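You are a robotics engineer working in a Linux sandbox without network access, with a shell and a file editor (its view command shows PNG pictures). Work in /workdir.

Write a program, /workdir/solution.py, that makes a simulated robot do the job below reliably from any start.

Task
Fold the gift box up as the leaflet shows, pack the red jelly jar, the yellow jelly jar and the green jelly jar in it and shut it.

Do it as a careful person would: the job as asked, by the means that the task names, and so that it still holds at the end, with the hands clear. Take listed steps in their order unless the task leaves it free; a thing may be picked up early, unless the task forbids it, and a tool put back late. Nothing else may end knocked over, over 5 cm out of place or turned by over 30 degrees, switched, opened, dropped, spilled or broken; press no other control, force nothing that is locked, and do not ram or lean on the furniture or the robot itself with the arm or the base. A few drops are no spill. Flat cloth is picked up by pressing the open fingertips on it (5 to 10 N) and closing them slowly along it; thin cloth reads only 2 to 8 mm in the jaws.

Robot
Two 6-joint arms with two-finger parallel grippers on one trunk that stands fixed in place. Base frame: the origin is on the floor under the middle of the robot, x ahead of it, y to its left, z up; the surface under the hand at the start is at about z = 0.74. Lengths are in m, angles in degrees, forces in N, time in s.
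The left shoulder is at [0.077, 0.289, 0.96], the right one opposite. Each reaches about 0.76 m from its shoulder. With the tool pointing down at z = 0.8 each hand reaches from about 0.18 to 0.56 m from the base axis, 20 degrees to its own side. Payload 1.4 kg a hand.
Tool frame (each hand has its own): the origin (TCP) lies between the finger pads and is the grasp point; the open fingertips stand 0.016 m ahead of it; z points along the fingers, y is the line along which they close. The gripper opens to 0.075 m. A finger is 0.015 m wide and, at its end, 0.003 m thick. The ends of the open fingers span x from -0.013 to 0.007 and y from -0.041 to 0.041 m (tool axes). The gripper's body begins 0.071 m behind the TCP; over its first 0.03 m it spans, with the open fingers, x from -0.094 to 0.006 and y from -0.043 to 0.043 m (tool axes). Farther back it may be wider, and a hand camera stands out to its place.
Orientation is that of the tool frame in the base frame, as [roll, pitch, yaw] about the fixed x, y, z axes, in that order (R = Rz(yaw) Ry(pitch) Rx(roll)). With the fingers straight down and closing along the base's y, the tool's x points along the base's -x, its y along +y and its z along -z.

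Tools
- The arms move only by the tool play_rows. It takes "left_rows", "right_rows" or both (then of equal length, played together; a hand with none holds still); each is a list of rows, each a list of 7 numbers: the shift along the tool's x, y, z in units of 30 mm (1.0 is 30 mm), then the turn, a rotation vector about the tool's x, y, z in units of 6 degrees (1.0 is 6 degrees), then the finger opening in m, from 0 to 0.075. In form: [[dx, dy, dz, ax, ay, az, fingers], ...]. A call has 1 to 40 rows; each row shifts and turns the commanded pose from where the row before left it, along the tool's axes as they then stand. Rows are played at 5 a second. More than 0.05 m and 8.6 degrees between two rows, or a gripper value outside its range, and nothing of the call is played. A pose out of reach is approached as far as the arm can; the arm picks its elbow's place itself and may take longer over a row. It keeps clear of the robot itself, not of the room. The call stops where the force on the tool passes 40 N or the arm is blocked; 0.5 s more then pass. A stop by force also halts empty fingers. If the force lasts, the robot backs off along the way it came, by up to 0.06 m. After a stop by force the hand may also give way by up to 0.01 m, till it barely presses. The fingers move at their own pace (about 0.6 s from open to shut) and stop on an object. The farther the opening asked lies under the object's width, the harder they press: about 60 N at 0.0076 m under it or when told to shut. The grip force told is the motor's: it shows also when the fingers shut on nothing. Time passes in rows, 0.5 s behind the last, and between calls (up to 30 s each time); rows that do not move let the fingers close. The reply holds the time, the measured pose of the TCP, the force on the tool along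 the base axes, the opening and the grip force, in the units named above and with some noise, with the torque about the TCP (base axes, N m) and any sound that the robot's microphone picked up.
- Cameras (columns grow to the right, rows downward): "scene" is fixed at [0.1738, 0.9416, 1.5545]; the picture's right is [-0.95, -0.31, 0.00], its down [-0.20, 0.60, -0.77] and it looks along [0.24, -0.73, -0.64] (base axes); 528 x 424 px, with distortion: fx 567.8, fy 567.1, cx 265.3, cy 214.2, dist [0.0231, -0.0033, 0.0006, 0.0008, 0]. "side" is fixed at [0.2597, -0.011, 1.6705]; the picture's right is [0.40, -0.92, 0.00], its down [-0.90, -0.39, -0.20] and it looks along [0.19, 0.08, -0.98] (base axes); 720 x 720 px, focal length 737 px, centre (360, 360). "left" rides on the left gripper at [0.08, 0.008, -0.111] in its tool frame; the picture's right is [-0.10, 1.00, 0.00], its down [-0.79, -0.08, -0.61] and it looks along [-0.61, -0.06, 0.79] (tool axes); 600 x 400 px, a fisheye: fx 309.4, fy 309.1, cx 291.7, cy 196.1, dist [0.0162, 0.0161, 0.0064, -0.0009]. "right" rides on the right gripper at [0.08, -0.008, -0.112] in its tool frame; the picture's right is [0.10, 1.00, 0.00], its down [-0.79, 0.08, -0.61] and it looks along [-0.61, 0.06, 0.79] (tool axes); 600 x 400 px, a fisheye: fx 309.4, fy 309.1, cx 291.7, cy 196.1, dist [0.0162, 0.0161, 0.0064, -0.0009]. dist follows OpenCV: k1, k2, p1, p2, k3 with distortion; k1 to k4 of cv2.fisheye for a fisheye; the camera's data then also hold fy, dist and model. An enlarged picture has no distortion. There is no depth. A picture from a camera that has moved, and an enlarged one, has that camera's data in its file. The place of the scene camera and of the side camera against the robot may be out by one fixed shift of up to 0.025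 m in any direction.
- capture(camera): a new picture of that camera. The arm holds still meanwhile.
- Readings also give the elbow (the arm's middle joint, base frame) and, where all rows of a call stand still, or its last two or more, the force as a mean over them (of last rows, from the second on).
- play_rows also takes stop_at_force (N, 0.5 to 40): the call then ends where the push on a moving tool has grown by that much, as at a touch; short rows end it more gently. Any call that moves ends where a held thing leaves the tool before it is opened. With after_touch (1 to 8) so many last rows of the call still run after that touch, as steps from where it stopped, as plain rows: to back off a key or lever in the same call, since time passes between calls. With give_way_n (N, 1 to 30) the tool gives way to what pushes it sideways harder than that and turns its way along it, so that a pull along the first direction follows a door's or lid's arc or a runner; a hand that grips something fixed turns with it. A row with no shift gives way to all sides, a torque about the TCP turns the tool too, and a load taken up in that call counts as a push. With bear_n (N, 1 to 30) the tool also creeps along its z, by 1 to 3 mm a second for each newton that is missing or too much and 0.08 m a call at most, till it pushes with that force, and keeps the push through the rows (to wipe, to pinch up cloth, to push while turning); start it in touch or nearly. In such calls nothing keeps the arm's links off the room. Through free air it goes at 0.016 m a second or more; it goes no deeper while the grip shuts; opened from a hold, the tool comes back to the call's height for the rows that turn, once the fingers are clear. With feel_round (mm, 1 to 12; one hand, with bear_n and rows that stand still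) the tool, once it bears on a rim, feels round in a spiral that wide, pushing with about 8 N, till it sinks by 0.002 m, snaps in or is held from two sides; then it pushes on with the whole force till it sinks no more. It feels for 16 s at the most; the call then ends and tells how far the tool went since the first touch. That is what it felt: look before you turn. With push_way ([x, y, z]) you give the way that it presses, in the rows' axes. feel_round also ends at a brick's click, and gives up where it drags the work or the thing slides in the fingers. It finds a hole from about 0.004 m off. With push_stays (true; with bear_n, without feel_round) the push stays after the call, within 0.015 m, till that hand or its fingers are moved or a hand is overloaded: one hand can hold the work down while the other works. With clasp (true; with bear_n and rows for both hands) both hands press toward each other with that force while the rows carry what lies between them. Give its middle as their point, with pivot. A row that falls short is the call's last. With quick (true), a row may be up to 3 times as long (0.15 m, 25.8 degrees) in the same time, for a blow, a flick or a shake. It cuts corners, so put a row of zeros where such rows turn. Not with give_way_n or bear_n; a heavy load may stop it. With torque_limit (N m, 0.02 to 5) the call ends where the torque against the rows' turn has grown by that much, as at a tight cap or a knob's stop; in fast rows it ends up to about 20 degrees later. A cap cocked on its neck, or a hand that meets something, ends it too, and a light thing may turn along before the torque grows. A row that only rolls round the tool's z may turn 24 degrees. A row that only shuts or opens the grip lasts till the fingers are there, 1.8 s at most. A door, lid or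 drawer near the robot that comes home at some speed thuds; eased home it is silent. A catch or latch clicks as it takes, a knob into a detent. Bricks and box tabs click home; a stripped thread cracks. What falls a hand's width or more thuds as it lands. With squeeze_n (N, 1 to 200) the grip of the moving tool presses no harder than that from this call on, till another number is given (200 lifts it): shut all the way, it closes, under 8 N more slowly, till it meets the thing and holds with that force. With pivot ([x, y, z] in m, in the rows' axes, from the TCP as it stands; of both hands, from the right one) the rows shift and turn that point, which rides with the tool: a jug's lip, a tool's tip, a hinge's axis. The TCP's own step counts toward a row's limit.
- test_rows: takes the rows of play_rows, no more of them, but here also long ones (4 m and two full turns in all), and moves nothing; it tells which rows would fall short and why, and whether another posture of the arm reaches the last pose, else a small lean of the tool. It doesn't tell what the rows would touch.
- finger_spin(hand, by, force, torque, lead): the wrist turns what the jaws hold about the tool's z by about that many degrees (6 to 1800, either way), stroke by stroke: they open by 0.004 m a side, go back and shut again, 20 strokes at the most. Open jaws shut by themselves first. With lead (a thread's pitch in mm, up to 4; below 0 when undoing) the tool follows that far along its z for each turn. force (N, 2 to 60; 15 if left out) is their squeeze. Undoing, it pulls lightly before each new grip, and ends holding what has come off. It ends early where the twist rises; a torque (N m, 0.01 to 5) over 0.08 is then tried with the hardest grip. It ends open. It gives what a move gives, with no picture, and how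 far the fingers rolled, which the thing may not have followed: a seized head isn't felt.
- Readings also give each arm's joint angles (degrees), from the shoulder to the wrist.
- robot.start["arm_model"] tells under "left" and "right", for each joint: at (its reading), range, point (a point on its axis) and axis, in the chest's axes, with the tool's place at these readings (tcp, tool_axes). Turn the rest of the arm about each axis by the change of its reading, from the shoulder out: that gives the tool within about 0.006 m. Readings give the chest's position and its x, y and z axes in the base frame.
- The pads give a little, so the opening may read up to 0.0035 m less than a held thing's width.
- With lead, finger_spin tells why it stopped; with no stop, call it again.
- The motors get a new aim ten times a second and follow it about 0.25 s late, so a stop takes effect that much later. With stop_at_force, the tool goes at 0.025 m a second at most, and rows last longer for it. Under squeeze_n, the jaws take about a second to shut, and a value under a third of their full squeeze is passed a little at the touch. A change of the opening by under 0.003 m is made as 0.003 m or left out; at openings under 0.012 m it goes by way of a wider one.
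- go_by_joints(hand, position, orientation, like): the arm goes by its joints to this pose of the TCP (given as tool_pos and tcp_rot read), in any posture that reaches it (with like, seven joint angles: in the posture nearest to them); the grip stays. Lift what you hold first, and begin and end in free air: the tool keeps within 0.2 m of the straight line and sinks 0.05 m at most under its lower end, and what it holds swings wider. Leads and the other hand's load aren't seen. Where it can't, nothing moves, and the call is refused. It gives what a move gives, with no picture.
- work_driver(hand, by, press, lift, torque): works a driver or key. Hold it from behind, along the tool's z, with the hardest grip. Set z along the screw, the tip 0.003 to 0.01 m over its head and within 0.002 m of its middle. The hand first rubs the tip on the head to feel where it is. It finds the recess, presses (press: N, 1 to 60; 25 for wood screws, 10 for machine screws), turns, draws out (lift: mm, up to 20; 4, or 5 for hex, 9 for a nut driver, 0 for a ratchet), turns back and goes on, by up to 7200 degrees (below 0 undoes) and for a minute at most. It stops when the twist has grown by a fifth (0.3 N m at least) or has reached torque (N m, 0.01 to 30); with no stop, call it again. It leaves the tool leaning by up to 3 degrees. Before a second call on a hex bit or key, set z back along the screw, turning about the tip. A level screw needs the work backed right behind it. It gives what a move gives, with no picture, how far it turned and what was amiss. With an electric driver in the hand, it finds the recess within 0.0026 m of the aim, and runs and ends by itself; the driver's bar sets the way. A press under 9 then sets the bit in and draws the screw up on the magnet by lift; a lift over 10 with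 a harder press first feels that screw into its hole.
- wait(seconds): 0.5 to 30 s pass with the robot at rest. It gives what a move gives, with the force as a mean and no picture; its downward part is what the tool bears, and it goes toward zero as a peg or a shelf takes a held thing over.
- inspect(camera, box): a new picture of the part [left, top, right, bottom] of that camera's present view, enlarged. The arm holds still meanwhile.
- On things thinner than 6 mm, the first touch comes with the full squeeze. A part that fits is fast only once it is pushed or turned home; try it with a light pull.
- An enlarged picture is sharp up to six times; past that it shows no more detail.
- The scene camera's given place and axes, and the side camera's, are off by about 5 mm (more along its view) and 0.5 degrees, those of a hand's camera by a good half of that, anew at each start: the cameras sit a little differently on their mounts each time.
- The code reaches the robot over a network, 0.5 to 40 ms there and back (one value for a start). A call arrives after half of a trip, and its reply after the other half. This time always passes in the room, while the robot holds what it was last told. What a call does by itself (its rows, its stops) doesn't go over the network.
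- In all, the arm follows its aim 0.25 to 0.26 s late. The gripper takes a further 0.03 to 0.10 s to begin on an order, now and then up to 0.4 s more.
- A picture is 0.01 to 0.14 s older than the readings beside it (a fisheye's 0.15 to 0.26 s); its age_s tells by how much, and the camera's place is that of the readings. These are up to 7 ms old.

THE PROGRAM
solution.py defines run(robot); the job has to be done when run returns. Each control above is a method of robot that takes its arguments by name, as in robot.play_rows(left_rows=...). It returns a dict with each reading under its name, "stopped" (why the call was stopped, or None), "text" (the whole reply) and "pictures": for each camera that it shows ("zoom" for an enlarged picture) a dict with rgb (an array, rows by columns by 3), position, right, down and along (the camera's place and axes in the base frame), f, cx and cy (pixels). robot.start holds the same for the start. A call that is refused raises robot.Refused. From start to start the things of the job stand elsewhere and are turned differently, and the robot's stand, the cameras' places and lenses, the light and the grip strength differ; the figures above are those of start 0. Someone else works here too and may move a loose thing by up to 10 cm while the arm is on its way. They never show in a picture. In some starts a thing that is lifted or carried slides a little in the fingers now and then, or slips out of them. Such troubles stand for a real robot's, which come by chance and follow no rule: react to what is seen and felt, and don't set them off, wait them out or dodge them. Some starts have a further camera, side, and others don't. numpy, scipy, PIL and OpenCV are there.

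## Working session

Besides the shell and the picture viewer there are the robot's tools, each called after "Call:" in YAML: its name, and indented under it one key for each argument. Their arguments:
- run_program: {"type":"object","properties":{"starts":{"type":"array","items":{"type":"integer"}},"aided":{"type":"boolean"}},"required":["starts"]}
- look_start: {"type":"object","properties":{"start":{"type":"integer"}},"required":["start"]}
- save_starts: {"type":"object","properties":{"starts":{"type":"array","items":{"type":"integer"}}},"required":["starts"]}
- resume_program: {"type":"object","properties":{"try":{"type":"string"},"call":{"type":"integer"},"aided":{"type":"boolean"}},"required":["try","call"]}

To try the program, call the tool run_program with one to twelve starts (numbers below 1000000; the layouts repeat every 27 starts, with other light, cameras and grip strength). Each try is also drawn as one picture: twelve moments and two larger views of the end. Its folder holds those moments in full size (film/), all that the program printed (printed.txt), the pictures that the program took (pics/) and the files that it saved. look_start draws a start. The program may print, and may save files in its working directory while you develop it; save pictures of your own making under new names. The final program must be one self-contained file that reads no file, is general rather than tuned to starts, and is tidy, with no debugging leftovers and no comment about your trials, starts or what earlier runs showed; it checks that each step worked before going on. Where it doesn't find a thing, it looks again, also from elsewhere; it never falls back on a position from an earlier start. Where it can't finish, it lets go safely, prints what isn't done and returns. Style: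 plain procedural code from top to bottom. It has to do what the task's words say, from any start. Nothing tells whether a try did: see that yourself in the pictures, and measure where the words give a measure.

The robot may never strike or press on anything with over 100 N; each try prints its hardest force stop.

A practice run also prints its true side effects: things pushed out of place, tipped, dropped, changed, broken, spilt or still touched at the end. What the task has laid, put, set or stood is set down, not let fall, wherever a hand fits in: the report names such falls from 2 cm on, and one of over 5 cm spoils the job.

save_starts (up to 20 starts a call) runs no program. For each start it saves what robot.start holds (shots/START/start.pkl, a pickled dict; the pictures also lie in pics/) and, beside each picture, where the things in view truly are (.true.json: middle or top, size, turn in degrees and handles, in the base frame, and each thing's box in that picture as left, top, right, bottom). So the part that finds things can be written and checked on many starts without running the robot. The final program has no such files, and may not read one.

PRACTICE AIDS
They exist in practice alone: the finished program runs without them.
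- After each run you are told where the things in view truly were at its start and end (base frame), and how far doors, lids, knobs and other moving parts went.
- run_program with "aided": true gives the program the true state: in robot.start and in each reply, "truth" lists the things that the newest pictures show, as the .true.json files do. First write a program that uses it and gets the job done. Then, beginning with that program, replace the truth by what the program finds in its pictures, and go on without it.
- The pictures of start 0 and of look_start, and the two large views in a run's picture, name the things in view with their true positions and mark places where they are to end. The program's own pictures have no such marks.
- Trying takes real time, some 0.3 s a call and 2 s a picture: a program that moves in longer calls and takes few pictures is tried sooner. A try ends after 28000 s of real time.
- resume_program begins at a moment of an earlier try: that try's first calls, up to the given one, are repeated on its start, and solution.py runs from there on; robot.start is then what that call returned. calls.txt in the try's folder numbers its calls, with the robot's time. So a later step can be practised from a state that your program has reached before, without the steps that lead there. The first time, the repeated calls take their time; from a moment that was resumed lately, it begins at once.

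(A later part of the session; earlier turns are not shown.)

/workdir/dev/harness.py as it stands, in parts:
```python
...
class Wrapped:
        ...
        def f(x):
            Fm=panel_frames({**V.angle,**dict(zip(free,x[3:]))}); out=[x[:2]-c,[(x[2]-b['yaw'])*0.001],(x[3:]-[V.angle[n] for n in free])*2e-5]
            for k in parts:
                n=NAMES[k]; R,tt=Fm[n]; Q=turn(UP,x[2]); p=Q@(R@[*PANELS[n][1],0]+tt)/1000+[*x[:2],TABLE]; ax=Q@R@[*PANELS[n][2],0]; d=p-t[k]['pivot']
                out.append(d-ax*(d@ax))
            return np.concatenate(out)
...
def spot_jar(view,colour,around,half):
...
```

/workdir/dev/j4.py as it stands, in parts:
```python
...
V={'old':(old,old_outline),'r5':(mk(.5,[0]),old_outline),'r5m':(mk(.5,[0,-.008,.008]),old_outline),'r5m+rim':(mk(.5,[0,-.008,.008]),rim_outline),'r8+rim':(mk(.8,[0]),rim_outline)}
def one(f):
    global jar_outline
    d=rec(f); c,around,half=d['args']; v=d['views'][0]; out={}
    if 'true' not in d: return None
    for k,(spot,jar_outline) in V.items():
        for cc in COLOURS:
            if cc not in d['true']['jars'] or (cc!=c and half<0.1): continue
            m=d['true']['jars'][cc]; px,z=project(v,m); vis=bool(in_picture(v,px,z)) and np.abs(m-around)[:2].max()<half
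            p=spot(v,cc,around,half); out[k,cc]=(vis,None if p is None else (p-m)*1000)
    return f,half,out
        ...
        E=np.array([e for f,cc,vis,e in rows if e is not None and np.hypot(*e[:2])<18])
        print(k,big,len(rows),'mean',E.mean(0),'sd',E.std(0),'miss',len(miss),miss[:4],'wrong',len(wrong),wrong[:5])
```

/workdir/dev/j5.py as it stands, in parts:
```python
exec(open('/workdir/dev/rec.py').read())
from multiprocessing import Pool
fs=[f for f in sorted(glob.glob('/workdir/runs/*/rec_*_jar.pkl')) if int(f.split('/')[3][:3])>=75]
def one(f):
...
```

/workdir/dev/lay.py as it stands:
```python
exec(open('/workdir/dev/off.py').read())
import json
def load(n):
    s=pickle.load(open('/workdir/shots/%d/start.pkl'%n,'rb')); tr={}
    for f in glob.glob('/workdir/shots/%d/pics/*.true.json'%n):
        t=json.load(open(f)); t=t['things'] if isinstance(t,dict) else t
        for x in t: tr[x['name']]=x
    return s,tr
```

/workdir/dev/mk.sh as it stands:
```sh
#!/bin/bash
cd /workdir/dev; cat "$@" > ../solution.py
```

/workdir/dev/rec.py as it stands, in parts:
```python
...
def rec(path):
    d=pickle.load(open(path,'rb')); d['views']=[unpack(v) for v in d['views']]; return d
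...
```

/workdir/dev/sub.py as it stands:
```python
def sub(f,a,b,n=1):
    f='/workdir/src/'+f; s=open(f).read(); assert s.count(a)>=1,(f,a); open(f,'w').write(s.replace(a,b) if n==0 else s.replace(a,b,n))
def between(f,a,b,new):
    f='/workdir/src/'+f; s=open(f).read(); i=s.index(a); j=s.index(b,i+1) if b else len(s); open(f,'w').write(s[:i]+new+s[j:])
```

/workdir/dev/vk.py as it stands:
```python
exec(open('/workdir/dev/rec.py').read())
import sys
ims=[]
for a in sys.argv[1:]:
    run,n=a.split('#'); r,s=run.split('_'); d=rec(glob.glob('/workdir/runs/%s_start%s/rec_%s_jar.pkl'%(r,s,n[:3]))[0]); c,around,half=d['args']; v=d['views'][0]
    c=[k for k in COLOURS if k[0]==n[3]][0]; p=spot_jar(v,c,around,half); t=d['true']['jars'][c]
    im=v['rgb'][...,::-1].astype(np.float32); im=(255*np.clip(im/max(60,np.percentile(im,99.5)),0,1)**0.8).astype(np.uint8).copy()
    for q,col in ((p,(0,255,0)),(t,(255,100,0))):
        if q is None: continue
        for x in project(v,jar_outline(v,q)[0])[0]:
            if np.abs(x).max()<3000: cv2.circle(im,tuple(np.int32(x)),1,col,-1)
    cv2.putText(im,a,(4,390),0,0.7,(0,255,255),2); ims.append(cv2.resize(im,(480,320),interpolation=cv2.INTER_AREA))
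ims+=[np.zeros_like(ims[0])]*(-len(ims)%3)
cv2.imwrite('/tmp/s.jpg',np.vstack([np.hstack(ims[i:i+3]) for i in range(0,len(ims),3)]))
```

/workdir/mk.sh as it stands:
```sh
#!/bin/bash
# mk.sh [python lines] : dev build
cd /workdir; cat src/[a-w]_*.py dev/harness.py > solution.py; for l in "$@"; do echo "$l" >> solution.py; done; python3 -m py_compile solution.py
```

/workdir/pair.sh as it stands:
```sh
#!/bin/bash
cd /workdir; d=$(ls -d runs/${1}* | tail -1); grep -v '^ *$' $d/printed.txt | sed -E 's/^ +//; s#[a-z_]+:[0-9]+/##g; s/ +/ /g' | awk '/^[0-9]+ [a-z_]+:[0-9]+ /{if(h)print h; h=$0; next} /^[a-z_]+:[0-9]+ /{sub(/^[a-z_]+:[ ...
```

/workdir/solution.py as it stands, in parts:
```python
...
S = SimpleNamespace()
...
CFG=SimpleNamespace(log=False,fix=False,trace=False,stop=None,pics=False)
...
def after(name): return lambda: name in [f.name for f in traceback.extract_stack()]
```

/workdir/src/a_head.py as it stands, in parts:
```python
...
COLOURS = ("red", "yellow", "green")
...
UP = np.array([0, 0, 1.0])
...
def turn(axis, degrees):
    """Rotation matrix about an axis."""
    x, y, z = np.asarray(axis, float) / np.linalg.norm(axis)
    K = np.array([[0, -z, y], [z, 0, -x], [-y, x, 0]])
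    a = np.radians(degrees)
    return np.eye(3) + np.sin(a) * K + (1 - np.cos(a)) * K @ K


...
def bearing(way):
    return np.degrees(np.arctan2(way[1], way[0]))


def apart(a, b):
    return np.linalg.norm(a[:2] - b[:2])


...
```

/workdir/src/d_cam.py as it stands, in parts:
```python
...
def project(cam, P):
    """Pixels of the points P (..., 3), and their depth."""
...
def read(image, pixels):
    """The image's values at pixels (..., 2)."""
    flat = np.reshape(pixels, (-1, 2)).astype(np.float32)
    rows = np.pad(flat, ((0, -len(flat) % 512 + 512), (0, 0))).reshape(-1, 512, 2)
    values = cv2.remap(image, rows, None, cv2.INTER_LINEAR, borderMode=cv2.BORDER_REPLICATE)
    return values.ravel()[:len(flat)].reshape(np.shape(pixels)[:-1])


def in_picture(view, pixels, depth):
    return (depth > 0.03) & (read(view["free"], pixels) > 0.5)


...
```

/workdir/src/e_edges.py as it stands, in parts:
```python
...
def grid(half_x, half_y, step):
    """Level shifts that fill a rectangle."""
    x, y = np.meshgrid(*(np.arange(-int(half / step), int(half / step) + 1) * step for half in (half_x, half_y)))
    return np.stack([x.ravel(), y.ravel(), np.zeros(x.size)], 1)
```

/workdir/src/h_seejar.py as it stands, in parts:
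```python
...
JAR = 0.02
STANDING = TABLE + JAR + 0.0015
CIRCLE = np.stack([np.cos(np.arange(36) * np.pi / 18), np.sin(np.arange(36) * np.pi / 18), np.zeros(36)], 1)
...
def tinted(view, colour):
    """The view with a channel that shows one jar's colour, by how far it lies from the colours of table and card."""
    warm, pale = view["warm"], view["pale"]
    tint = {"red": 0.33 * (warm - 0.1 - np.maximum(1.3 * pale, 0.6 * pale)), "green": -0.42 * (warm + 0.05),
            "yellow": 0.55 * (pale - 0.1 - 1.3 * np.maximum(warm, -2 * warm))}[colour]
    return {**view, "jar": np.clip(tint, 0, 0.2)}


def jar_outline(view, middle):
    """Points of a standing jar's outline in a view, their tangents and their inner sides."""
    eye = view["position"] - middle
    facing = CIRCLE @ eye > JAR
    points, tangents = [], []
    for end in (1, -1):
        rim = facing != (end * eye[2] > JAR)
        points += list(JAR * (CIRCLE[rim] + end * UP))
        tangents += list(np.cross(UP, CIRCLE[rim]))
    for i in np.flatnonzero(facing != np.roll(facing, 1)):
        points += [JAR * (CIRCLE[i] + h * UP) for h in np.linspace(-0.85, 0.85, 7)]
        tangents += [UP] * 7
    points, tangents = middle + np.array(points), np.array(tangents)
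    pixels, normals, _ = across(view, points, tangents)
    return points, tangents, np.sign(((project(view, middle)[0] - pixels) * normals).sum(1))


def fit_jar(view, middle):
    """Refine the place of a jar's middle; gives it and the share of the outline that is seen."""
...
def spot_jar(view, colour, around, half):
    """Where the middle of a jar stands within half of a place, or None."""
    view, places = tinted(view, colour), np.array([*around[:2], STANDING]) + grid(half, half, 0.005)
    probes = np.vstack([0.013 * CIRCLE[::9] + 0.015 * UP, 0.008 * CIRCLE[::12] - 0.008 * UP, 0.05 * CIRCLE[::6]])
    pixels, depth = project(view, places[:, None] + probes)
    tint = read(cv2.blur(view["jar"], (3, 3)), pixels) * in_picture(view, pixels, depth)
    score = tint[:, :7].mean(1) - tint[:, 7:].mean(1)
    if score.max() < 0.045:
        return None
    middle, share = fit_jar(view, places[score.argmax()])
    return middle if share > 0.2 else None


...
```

View /tmp/s.jpg

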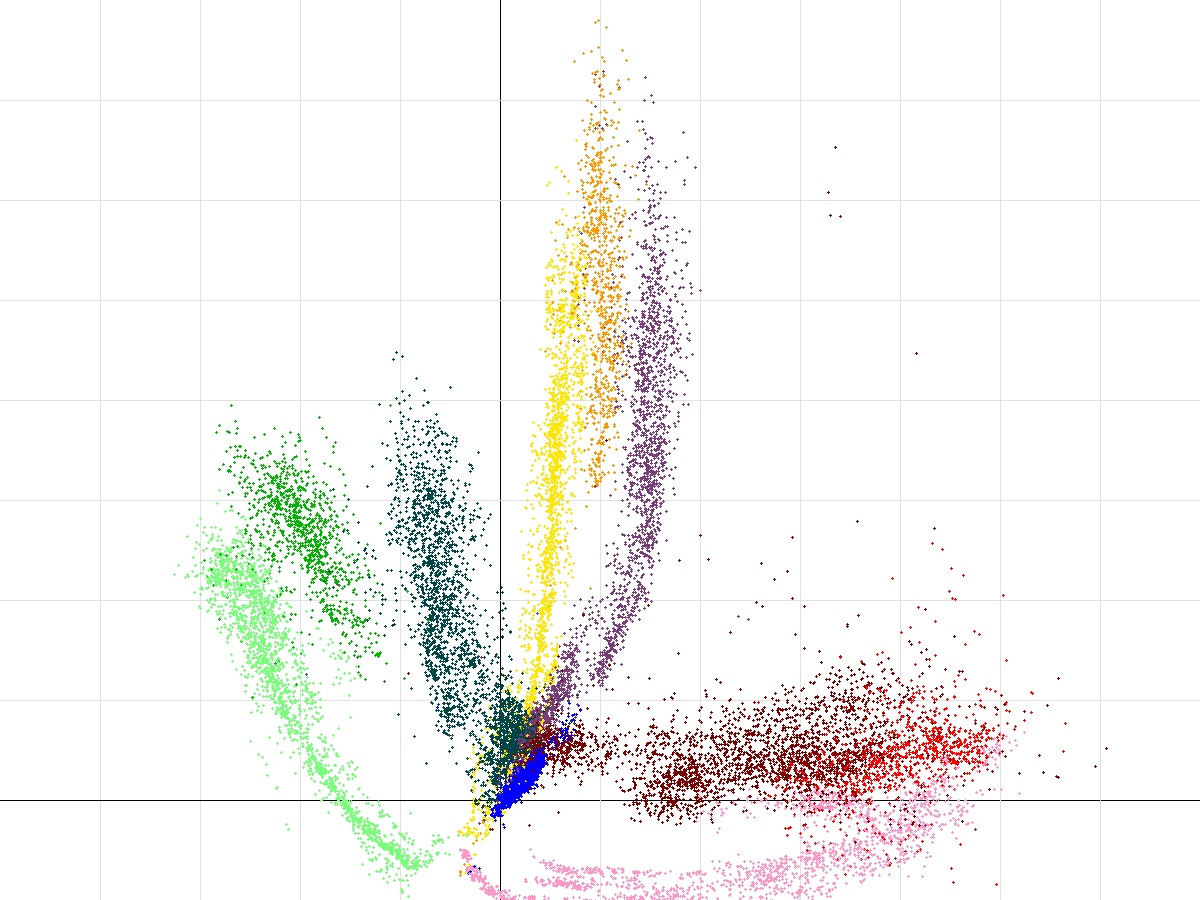

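```bash
cd /workdir && python3 - <<'EOF'
s=open('dev/j4.py').read()
a=s.index('def mk('); b=s.index('def one(')
s=s[:a]+'''old_t=tinted
def new_t(view,colour):
    warm,pale=view['warm'],view['pale']
    tint={"red":0.4*(warm-0.1-np.maximum(1.3*pale,0.6*pale)),"yellow":np.minimum(0.6*(pale-0.12-0.7*warm),2*warm),"green":np.minimum(-1.2*(warm+0.02),0.42*(0.6*np.maximum(pale,0)-warm-0.06))}[colour]
    return {**view,'jar':np.clip(tint,0,0.2)}
def mk(multi,thr=0.045,inner=0.03):
    def spot(view,colour,around,half):
        view, places = new_t(view, colour), np.array([*around[:2], STANDING]) + grid(half, half, 0.005)
        probes = np.vstack([0.014 * CIRCLE[::6] + 0.018 * UP,0.014 * CIRCLE[3::6] + 0.004 * UP, 0.012 * CIRCLE[::9]-0.012*UP, 0.045 * CIRCLE[::6]])
        pixels, depth = project(view, places[:, None] + probes)
        tint = read(cv2.blur(view["jar"], (3, 3)), pixels) * in_picture(view, pixels, depth)
        score = tint[:, :16].mean(1) - tint[:,16:].mean(1)
        if score.max() < thr: return None
        best=places[score.argmax()]; away=(best-view['position'])*[1,1,0]; away/=np.linalg.norm(away)
        middle,share=max((fit_jar(view,best+d*away) for d in multi),key=lambda f:f[1])
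        return middle if share > 0.2 else None
    return spot
V={'old':(old,old_outline),'n1':(mk([0]),old_outline),'n3':(mk([0,-.01,.01]),old_outline),'n5':(mk([0,-.009,.009,-.018,.018]),old_outline),'n5+rim':(mk([0,-.009,.009,-.018,.018]),rim_outline)}
'''+s[b:]
open('dev/j4.py','w').write(s)
EOF
export OMP_NUM_THREADS=1; time python3 dev/j4.py
```

```text
old 0.03 54 mean [0.5 2.6 0.9] sd [1.9 4.1 2.6] miss 1 ['093_20#040g'] wrong 14 [('077_0#040g', 20), ('085_0#029r', 7), ('085_13#034g', 18), ('085_4#049g', 10), ('089_2#031y', 8)]
old 0.04 218 mean [-0.8 -1.8 -0.9] sd [2.4 2.4 2.1] miss 3 ['089_22#014y', '095_1#008r', '100_1#008r'] wrong 6 [('085_12#030r', 8), ('093_14#008y', 8), ('109_5#033y', 17), ('109_5#035y', 16), ('109_5#037y', 19)]
old 0.25 864 mean [-1.  -2.3 -0.9] sd [3.3 2.3 1.5] miss 0 [] wrong 38 [('077_12#012y', 142), ('077_13#002y', 164), ('077_13#007y', 164), ('084_3#003y', 43), ('085_12#007y', 174)]
n1 0.03 54 mean [0.4 1.3 2.1] sd [1.8 5.3 2.8] miss 1 ['093_20#040g'] wrong 9 [('077_0#040g', 19), ('085_0#036g', 22), ('085_13#034g', 16), ('085_4#049g', 9), ('089_2#033g', 14)]
n1 0.04 218 mean [-1.3 -2.1 -0.4] sd [2.2 2.  2.1] miss 0 [] wrong 2 [('085_17#014g', 9), ('109_5#039y', 16)]
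n1 0.25 864 mean [-1.9 -2.5 -0.2] sd [3.  2.2 1.5] miss 0 [] wrong 25 [('077_3#002y', 313), ('077_3#003y', 44), ('077_3#004y', 315), ('077_3#007y', 317), ('084_3#002y', 313)]
n3 0.03 54 mean [ 0.2 -0.2  2.5] sd [1.9 3.2 2.6] miss 0 [] wrong 2 [('085_12#037g', 33), ('109_1#035g', 29)]
n3 0.04 218 mean [-1.4 -2.2 -0.4] sd [2.  1.6 2.1] miss 0 [] wrong 1 [('077_3#011r', 7)]
n3 0.25 864 mean [-2.  -2.5 -0.1] sd [3.  2.3 1.7] miss 0 [] wrong 28 [('077_3#002y', 313), ('077_3#004y', 314), ('077_3#007y', 318), ('084_3#002y', 315), ('084_3#004y', 314)]
n5 0.03 54 mean [ 0.3 -1.7  4. ] sd [1.7 2.6 2.1] miss 0 [] wrong 14 [('077_0#040g', 27), ('085_0#036g', 30), ('085_12#037g', 34), ('085_4#049g', 29), ('089_2#033g', 36)]
n5 0.04 218 mean [-1.3 -2.2 -0.4] sd [1.9 1.6 2.2] miss 0 [] wrong 0 []
n5 0.25 864 mean [-2.  -2.4 -0.1] sd [2.9 2.2 1.9] miss 0 [] wrong 30 [('077_3#002y', 312), ('077_3#004y', 313), ('077_3#007y', 319), ('084_3#002y', 312), ('084_3#004y', 314)]
n5+rim 0.03 54 mean [ 0.2 -3.2  4.2] sd [1.7 1.9 2.1] miss 0 [] wrong 1 [('109_10#037g', 30)]
n5+rim 0.04 218 mean [-1.2 -2.  -0.5] sd [1.7 1.6 2.2] miss 0 [] wrong 0 []
n5+rim 0.25 864 mean [-2.1 -2.4 -0.2] sd [2.8 2.1 1.7] miss 0 [] wrong 25 [('077_3#002y', 313), ('077_3#004y', 313), ('077_3#007y', 312), ('084_3#002y', 311), ('084_3#004y', 314)]
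real	1m12.859s
user	2m3.145s
sys	0m14.384s
```

```bash
cd /workdir && cat > /tmp/e.py <<'EOF'
exec(open('/workdir/dev/sub.py').read())
between('h_seejar.py','    tint = {"red"','    return {**view, "jar"','''    tint = {"red": 0.4 * (warm - 0.1 - np.maximum(1.3 * pale, 0.6 * pale)),
            "yellow": np.minimum(0.6 * (pale - 0.12 - 0.7 * warm), 2 * warm),
            "green": np.minimum(-1.2 * (warm + 0.02), 0.42 * (0.6 * np.maximum(pale, 0) - warm - 0.06))}[colour]
''')
sub('h_seejar.py','''    return points, tangents, np.sign(((project(view, middle)[0] - pixels) * normals).sum(1))''','''    sides, lid = np.sign(((project(view, middle)[0] - pixels) * normals).sum(1)), CIRCLE[facing]
    return (np.vstack([points, middle + JAR * (lid + UP)]), np.vstack([tangents, np.cross(UP, lid)]),
            np.r_[sides, np.zeros(len(lid))])''')
sub('h_seejar.py','''Points of a standing jar's outline in a view,''','''Points of a standing jar's outline and of its lid's near edge in a view,''')
between('h_seejar.py','    probes = np.vstack([0.013','    return middle if share','''    probes = np.vstack([0.014 * CIRCLE[::6] + 0.018 * UP, 0.014 * CIRCLE[3::6] + 0.004 * UP,
                        0.012 * CIRCLE[::9] - 0.012 * UP, 0.045 * CIRCLE[::6]])
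    pixels, depth = project(view, places[:, None] + probes)
    tint = read(cv2.blur(view["jar"], (3, 3)), pixels) * in_picture(view, pixels, depth)
    score = tint[:, :-6].mean(1) - tint[:, -6:].mean(1)
    if score.max() < 0.045:
        return None
    best = places[score.argmax()]
    away = turn(UP, bearing(best - view["position"]))[:, 0]
    middle, share = max((fit_jar(view, best + d * away) for d in np.linspace(-0.018, 0.018, 5)), key=lambda fit: fit[1])
''')
EOF
python3 /tmp/e.py; python3 - <<'EOF'
s=open('/workdir/dev/j4.py').read()
a=s.index("V={'old'"); b=s.index('def one(')
s=s[:a]+"V={'now':(old,old_outline)}\n"+s[b:]
s=s.replace('wrong[:5]','wrong[:30]')
open('/workdir/dev/j4.py','w').write(s)
EOF
export OMP_NUM_THREADS=1; python3 dev/j4.py
```

```text
now 0.03 54 mean [ 0.2 -3.2  4.2] sd [1.7 1.9 2.1] miss 0 [] wrong 1 [('109_10#037g', 30)]
now 0.04 218 mean [-1.2 -2.  -0.5] sd [1.7 1.6 2.2] miss 0 [] wrong 0 []
now 0.25 864 mean [-2.1 -2.4 -0.2] sd [2.8 2.1 1.7] miss 0 [] wrong 25 [('077_3#002y', 313), ('077_3#004y', 313), ('077_3#007y', 312), ('084_3#002y', 311), ('084_3#004y', 314), ('084_3#007y', 312), ('085_17#003y', 88), ('085_17#003g', 21), ('085_17#009y', 353), ('085_3#002y', 313), ('085_3#007y', 317), ('089_17#003y', 90), ('089_17#003g', 21), ('089_17#009y', 351), ('089_3#002y', 312), ('089_3#004y', 314), ('089_3#007y', 317), ('093_17#003y', 90), ('093_17#009y', 352), ('093_20#041r', 32), ('093_3#002y', 313), ('093_3#004y', 353), ('093_3#007y', 355), ('100_10#011g', 26), ('109_10#011g', 26)]
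```

```bash
cd /workdir && python3 dev/vk.py 077_3#002y 093_3#004y 085_17#003y 085_17#009y 085_17#003g 109_10#011g 109_10#037g 093_20#041r 089_2#031y
```

```text
(no output)
```

View /tmp/s.jpg

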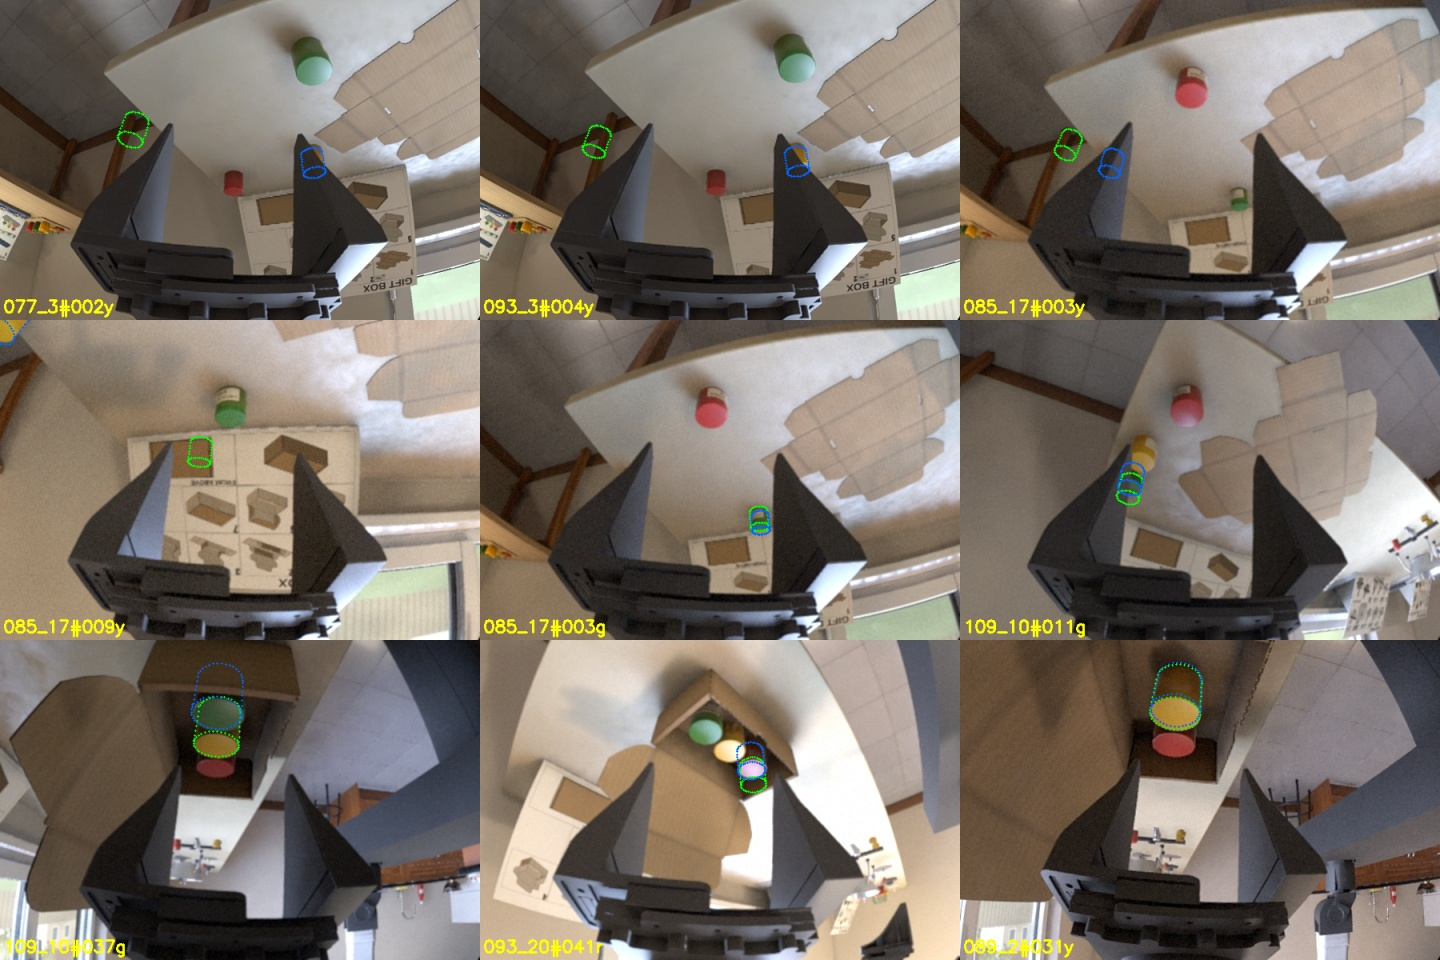

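```bash
cd /workdir && cat > dev/j6.py <<'EOF'
exec(open('/workdir/dev/rec.py').read())
np.set_printoptions(precision=2,suppress=True,linewidth=190)
from multiprocessing import Pool
fs=[f for f in sorted(glob.glob('/workdir/runs/*/rec_*_jar.pkl')) if int(f.split('/')[3][:3])>=75]
def one(f):
    d=rec(f); c,around,half=d['args']; v=d['views'][0]; out=[]
    if 'true' not in d: return []
    for cc in COLOURS:
        if cc not in d['true']['jars'] or (cc!=c and half<0.1): continue
        m=d['true']['jars'][cc]; p=spot_jar(v,cc,around,half)
        if p is None: continue
        t=tinted(v,cc); px,z=project(t,p+np.vstack([0.016*(CIRCLE[::3]+h*UP) for h in (1.2,0.6,0)])); vals=read(cv2.blur(t['jar'],(3,3)),px)*in_picture(t,px,z)
        out.append((COLOURS.index(cc),apart(p,m)<0.04,np.percentile(vals,80),fit_jar(t,p)[1]))
    return out
with Pool(2) as P: R=np.array(sum(P.map(one,fs),[]))
for c in range(3):
    for ok in (1,0):
        r=R[(R[:,0]==c)&(R[:,1]==ok)]
        if len(r): print(COLOURS[c],ok,len(r),'tint',np.percentile(r[:,2],[0,1,3,10,50,100]),'share',np.percentile(r[:,3],[0,1,3,10,50,100]))
EOF
export OMP_NUM_THREADS=1; python3 dev/j6.py
```

```text
red 1 346 tint [0.07 0.15 0.17 0.18 0.2  0.2 ] share [0.42 0.62 0.65 0.69 0.79 0.93]
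red 0 1 tint [0.2 0.2 0.2 0.2 0.2 0.2] share [0.3 0.3 0.3 0.3 0.3 0.3]
yellow 1 335 tint [0.   0.05 0.12 0.2  0.2  0.2 ] share [0.48 0.51 0.56 0.62 0.73 0.94]
yellow 0 22 tint [0.08 0.08 0.08 0.09 0.1  0.2 ] share [0.24 0.24 0.25 0.28 0.38 0.73]
green 1 349 tint [0.   0.06 0.15 0.18 0.2  0.2 ] share [0.34 0.47 0.52 0.64 0.77 0.91]
```

```bash
cd /workdir && cat > /tmp/e.py <<'EOF'
exec(open('/workdir/dev/sub.py').read())
sub('h_seejar.py','''    score = tint[:, :-6].mean(1) - tint[:, -6:].mean(1)
''','''    on, off = tint[:, :-6], tint[:, -6:]
    score = (on.mean(1) - off.mean(1)) * ((on > 0.14).sum(1) > 2)
''')
sub('h_seejar.py','share > 0.2 else','share > 0.33 else')
EOF
python3 /tmp/e.py; export OMP_NUM_THREADS=1; python3 dev/j4.py
```

```text
now 0.03 54 mean [ 0.2 -3.2  4.2] sd [1.7 1.9 2.1] miss 0 [] wrong 1 [('109_10#037g', 30)]
now 0.04 218 mean [-1.2 -2.  -0.5] sd [1.7 1.6 2.2] miss 0 [] wrong 0 []
now 0.25 864 mean [-2.1 -2.4 -0.2] sd [2.8 2.1 1.7] miss 0 [] wrong 8 [('085_17#003g', 21), ('085_3#002y', 312), ('089_17#003y', 90), ('089_17#003g', 21), ('093_17#003y', 90), ('093_20#041r', 32), ('100_10#011g', 26), ('109_10#011g', 26)]
```

```bash
cd /workdir && sed -n 1128,1137p solution.py | cut -c1-130; cat > dev/x8.py <<'EOF'
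_cr=crimp
def crimp(*a):
    CFG.log=True; CFG.trace=True
    try: _cr(*a)
    finally: CFG.log=CFG.trace=False
CFG.stop=lambda: after('crimp')() and S.angle['front']>5 and not print(' '*2100)
EOF
./mk.sh "$(cat dev/x8.py)"
```

```text
    axis = np.cross(outward, UP)
    flat = lean(0, 0, wrap(2 * bearing(axis)) / 2)
    inner, R = finger(flat, WIDE + 0.002, outward), turn(axis, -np.degrees(CARD / 1000 / WIDE)) @ flat
    place = on_box(x, crease, CARD) - 0.011 * outward
    hover({hand: (place, R, inner)}, WIDE)
    place = land(hand, place, R, inner)
    play({hand: [aim(hand, place + R @ (TIP - inner), R, WIDE, -14 * UP)]}, step=0.004)
    grip(hand, width + 0.005, hold=5, squeeze_n=30)
    inner = finger(flat, opening(hand) + 0.002, outward)
    place = where(hand, inner)[0]
```

Call:
resume_program:
  try: "109_start1"
  call: 205
  aided: true

```text
start 1: the program ran to its end; ended at 376 s after 48 calls; force stops 0; side effects: none; picture: runs/110_start1/film.png
truly, at the start (base frame, m): gift box middle [0.377, 0.115, 0.741], turned -95.0 degrees; red jelly jar middle [0.525, -0.103, 0.761], turned 81.0 degrees; gift box inside top [0.381, 0.115, 0.742], turned -95.0 degrees; yellow jelly jar middle [0.586, -0.174, 0.761], turned -56.0 degrees; green jelly jar middle [0.445, -0.146, 0.761], turned 115.0 degrees; gift box front wall middle [0.298, 0.122, 0.741], turned to -0.0 degrees (shut 90.0, open 0.0); gift box right inner wall middle [0.363, -0.066, 0.741], turned to -0.0 degrees (shut 90.0, open 0.0); gift box left front ear middle [0.308, 0.232, 0.741], turned to -0.0 degrees (shut 90.0, open 0.0); gift box right wall top middle [0.365, -0.035, 0.741], turned to -0.0 degrees (shut 90.0, open 0.0); gift box left outer wall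 middle [0.387, 0.235, 0.741], turned to -0.0 degrees (shut 90.0, open 0.0); gift box left wall top middle [0.389, 0.266, 0.741], turned to -0.0 degrees (shut 90.0, open 0.0); gift box right outer wall middle [0.368, -0.004, 0.741], turned to -0.0 degrees (shut 90.0, open 0.0); gift box right front ear middle [0.29, 0.011, 0.741], turned to -0.0 degrees (shut 90.0, open 0.0); gift box back wall middle [0.457, 0.109, 0.741], turned to -0.0 degrees (shut 90.0, open 0.0); gift box left inner wall middle [0.391, 0.297, 0.741], turned to -0.0 degrees (shut 90.0, open 0.0); gift box left back ear middle [0.464, 0.22, 0.741], turned to 0.0 degrees (shut 90.0, open 0.0)
truly, at the end (base frame, m): gift box middle [0.423, 0.04, 0.741], turned 0.0 degrees; red jelly jar middle [0.593, -0.116, 0.761], turned 48.0 degrees; gift box inside top [0.423, 0.044, 0.742], turned 0.0 degrees; yellow jelly jar middle [0.586, -0.174, 0.761], turned -56.0 degrees; green jelly jar middle [0.517, -0.184, 0.761], turned 107.0 degrees; gift box tuck flap middle [0.424, 0.274, 0.746], turned to 11.5 degrees (shut 90.0, open 0.0); gift box left lid wing middle [0.32, 0.2, 0.741], turned to 1.2 degrees (shut 90.0, open 0.0); gift box lid middle [0.424, 0.199, 0.741], turned to -0.1 degrees (shut 90.0, open 0.0); gift box left back ear middle [0.313, 0.119, 0.741], turned to 0.5 degrees (shut 90.0, open 0.0); gift box back wall middle [0.424, 0.12, 0.741], turned to 0.0 degrees (shut 90.0, open 0.0); gift box right lid wing middle [0.528, 0.2, 0.741], turned to 0.7 degrees (shut 90.0, open 0.0); gift box left front ear middle [0.313, -0.037, 0.747], turned to 0.4 degrees (shut 90.0, open 0.0); gift box left wall top middle [0.272, 0.041, 0.741], turned to 0.0 degrees (shut 90.0, open 0.0); gift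 box left inner wall middle [0.242, 0.041, 0.742], turned to 0.0 degrees (shut 90.0, open 0.0); gift box left outer wall middle [0.303, 0.04, 0.741], turned to 0.3 degrees (shut 90.0, open 0.0)
truly, parts that move: gift box front wall turns from 90 (shut) to 0 (open) degrees: -0 at the start, -0 to 12.2 on the way, 12.2 at the end; gift box right inner wall turns from 90 (shut) to 0 (open) degrees: -0 at the start, -0 to -0 on the way, -0 at the end; gift box left front ear turns from 90 (shut) to 0 (open) degrees: -0 at the start, -0 to 0.4 on the way, 0.4 at the end; gift box right wall top turns from 90 (shut) to 0 (open) degrees: -0 at the start, -0 to 0.3 on the way, 0.1 at the end; gift box left outer wall turns from 90 (shut) to 0 (open) degrees: -0 at the start, -0 to 0.5 on the way, 0.3 at the end; gift box left wall top turns from 90 (shut) to 0 (open) degrees: -0 at the start, -0 to -0 on the way, 0 at the end; gift box right outer wall turns from 90 (shut) to 0 (open) degrees: -0 at the start, -0.1 to 0.1 on the way, 0 at the end; gift box right front ear turns from 90 (shut) to 0 (open) degrees: -0 at the start, -0 to 0.1 on the way, 0.1 at the end
look:783/watch:773  | c [424.  40.] -0.1 l F[ 1. -0.  0.] o74.8 r F[-0. -1. -0.] o75.0
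      252 park:350 l [-159.  360.  238.] lag[-3. -1.  3.] F[-1. -0. -1.] o0.0 r [-151. -439.  238.] lag[-3.  0.  3.] F[ 1. -1.  0.] o0.0
      watch:776/park:350  | c [424.  40.] -0.1 l F[-1. -0. -1.] o0.0 r F[ 1. -1.  0.] o0.0
#17 crimp  | c [424.  40.] -0.1 |  | err [-0.3  0.5] -0.2  sh 0.97 
      @253 t376
```

```bash
cd /workdir && ./pair.sh 110
```

```text
resumed 109_start1_205 323.8_268.9_403.4_993.9_268.2_-395.3_993.9 323.8_268.9_403.5_994.0_268.3_-395.2_994.0
206 hover:328 l [-14. 234. 63.] lag[ 6. -2. 2.] F[-1. 0. 0.] o75.0 || | c [420. 43.] -0.6
208 hover:329 l [-21. 233. 6.] lag[-1. -3. -0.] F[-1. -0. 0.] o75.0 || | c [420. 43.] -0.5
210 land:339 l [-21. 235. -0.] lag[-1. -1. 1.] F[-0. -1. 6.] o74.8 || | c [420. 43.] -0.5
212 crimp:1141 l [-21. 235. -0.] lag[-5. -1. 7.] F[ 2. -1. 18.] o74.8 || | c [420. 43.] -0.5
214 crimp:1142 l [-21. 235. -0.] lag[-5. -1. 7.] F[ 2. 1. 17.] o57.4 || | c [421. 43.] -0.4
216 crimp:1145 l [-21. 235. -0.] lag[ -6. -10. 11.] F[ 0. 1. 23.] o57.2 || | c [421. 43.] -0.4
218 crimp:1146 l [-21. 229. 17.] lag[-13. 22. 25.] F[-2. 0. 16.] o48.8 || tuck=12 | c [421. 39.] -0.3
220 crimp:1149 l [-17. 233. 25.] lag[4. 3. 5.] F[ 1. -0. -0.] o65.1 || | c [422. 37.] -0.6
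222 crimp:1150 l [-19. 233. 93.] lag[2. 4. 6.] F[ 2. -0. -1.] o65.1 || | c [422. 37.] -0.6
224 watch:773 l [-84. 170. 235.] lag[0. 3. 1.] F[1. 0. 0.] o74.1 r [ -80. -117. 238.] lag[1. 3. 3.] F[-2. -1. -1.] o75.0 || | c [422. 37.] -0.6
228 park:350 l [-158. 358. 238.] lag[-3. 2. 3.] F[-1. -1. -1.] o0.0 r [-151. -445. 236.] lag[-4. -1. 1.] F[ 0. -1. 1.] o0.0 || | c [422. 37.] -0.6
#16 crimp | c [422. 37.] -0.6 | | err [0.3 0.8] -0.1 sh 0.99 
@229 t348
230 hover:328 l [-43. -80. 63.] lag[ 5. -1. 2.] F[-2. 2. -1.] o75.0 || | c [422. 37.] -0.4
232 hover:329 l [-46. -77. 5.] lag[ 2. 2. -1.] F[-1. 0. 1.] o75.0 || | c [422. 37.] -0.4
234 land:339 l [-47. -78. 2.] lag[1. 0. 3.] F[-1. 2. 5.] o74.8 || | c [422. 37.] -0.4
236 crimp:1141 l [-48. -78. 1.] lag[-5. -3. 13.] F[-2. 3. 17.] o74.8 || | c [422. 37.] -0.4
238 crimp:1142 l [-47. -80. 2.] lag[-5. -4. 13.] F[ 2. -1. 18.] o63.4 || | c [422. 36.] -0.4
240 crimp:1145 l [-48. -80. 2.] lag[-9. 6. 19.] F[ 2. -2. 25.] o62.9 || | c [422. 36.] -0.4
242 crimp:1146 l [-44. -72. 20.] lag[ 8. -28. 30.] F[-1. -1. 17.] o53.9 || fr=12 | c [423. 39.] -0.4
244 crimp:1149 l [-42. -77. 29.] lag[ 5. -4. 5.] F[ 0. 1. -1.] o71.7 || | c [424. 40.] -0.1
246 crimp:1150 l [-46. -74. 95.] lag[ 2. -0. 4.] F[ 0. -1. -1.] o71.7 || | c [424. 40.] -0.1
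248 watch:773 l [-87. 170. 233.] lag[-2. 3. -1.] F[ 1. -0. 0.] o74.8 r [ -81. -116. 238.] lag[1. 4. 4.] F[-0. -1. -0.] o75.0 || | c [424. 40.] -0.1
252 park:350 l [-159. 360. 238.] lag[-3. -1. 3.] F[-1. -0. -1.] o0.0 r [-151. -439. 238.] lag[-3. 0. 3.] F[ 1. -1. 0.] o0.0 || | c [424. 40.] -0.1
#17 crimp | c [424. 40.] -0.1 | | err [-0.3 0.5] -0.2 sh 0.97 
@253 t376
```

```bash
cd /workdir && ls && wc -l src/*.py && cat final.sh mk.sh
```

```text
__pycache__
brief.sh
dev
final.sh
last.sh
m1.py
m2.py
mk.sh
old
pair.sh
pics
runs
shots
solution.py
src
src_bak1
src_bak2
src_bak3
src_bak4
src_bak5
start0
state
v.sh
   65 src/a_head.py
  305 src/b_arm.py
   64 src/c_blank.py
   95 src/d_cam.py
   78 src/e_edges.py
  178 src/f_track.py
  160 src/g_cal.py
   87 src/h_seejar.py
   92 src/k_slide.py
  152 src/l_walls.py
  137 src/m_sides.py
  165 src/n_jars.py
   88 src/o_lid.py
  143 src/w_main.py
    2 src/x_dev.py
 1811 total
#!/bin/bash
cd /workdir; cat src/[a-w]_*.py > solution.py; python3 -m py_compile solution.py; wc -l solution.py
#!/bin/bash
# mk.sh [python lines] : dev build
cd /workdir; cat src/[a-w]_*.py dev/harness.py > solution.py; for l in "$@"; do echo "$l" >> solution.py; done; python3 -m py_compile solution.py
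```

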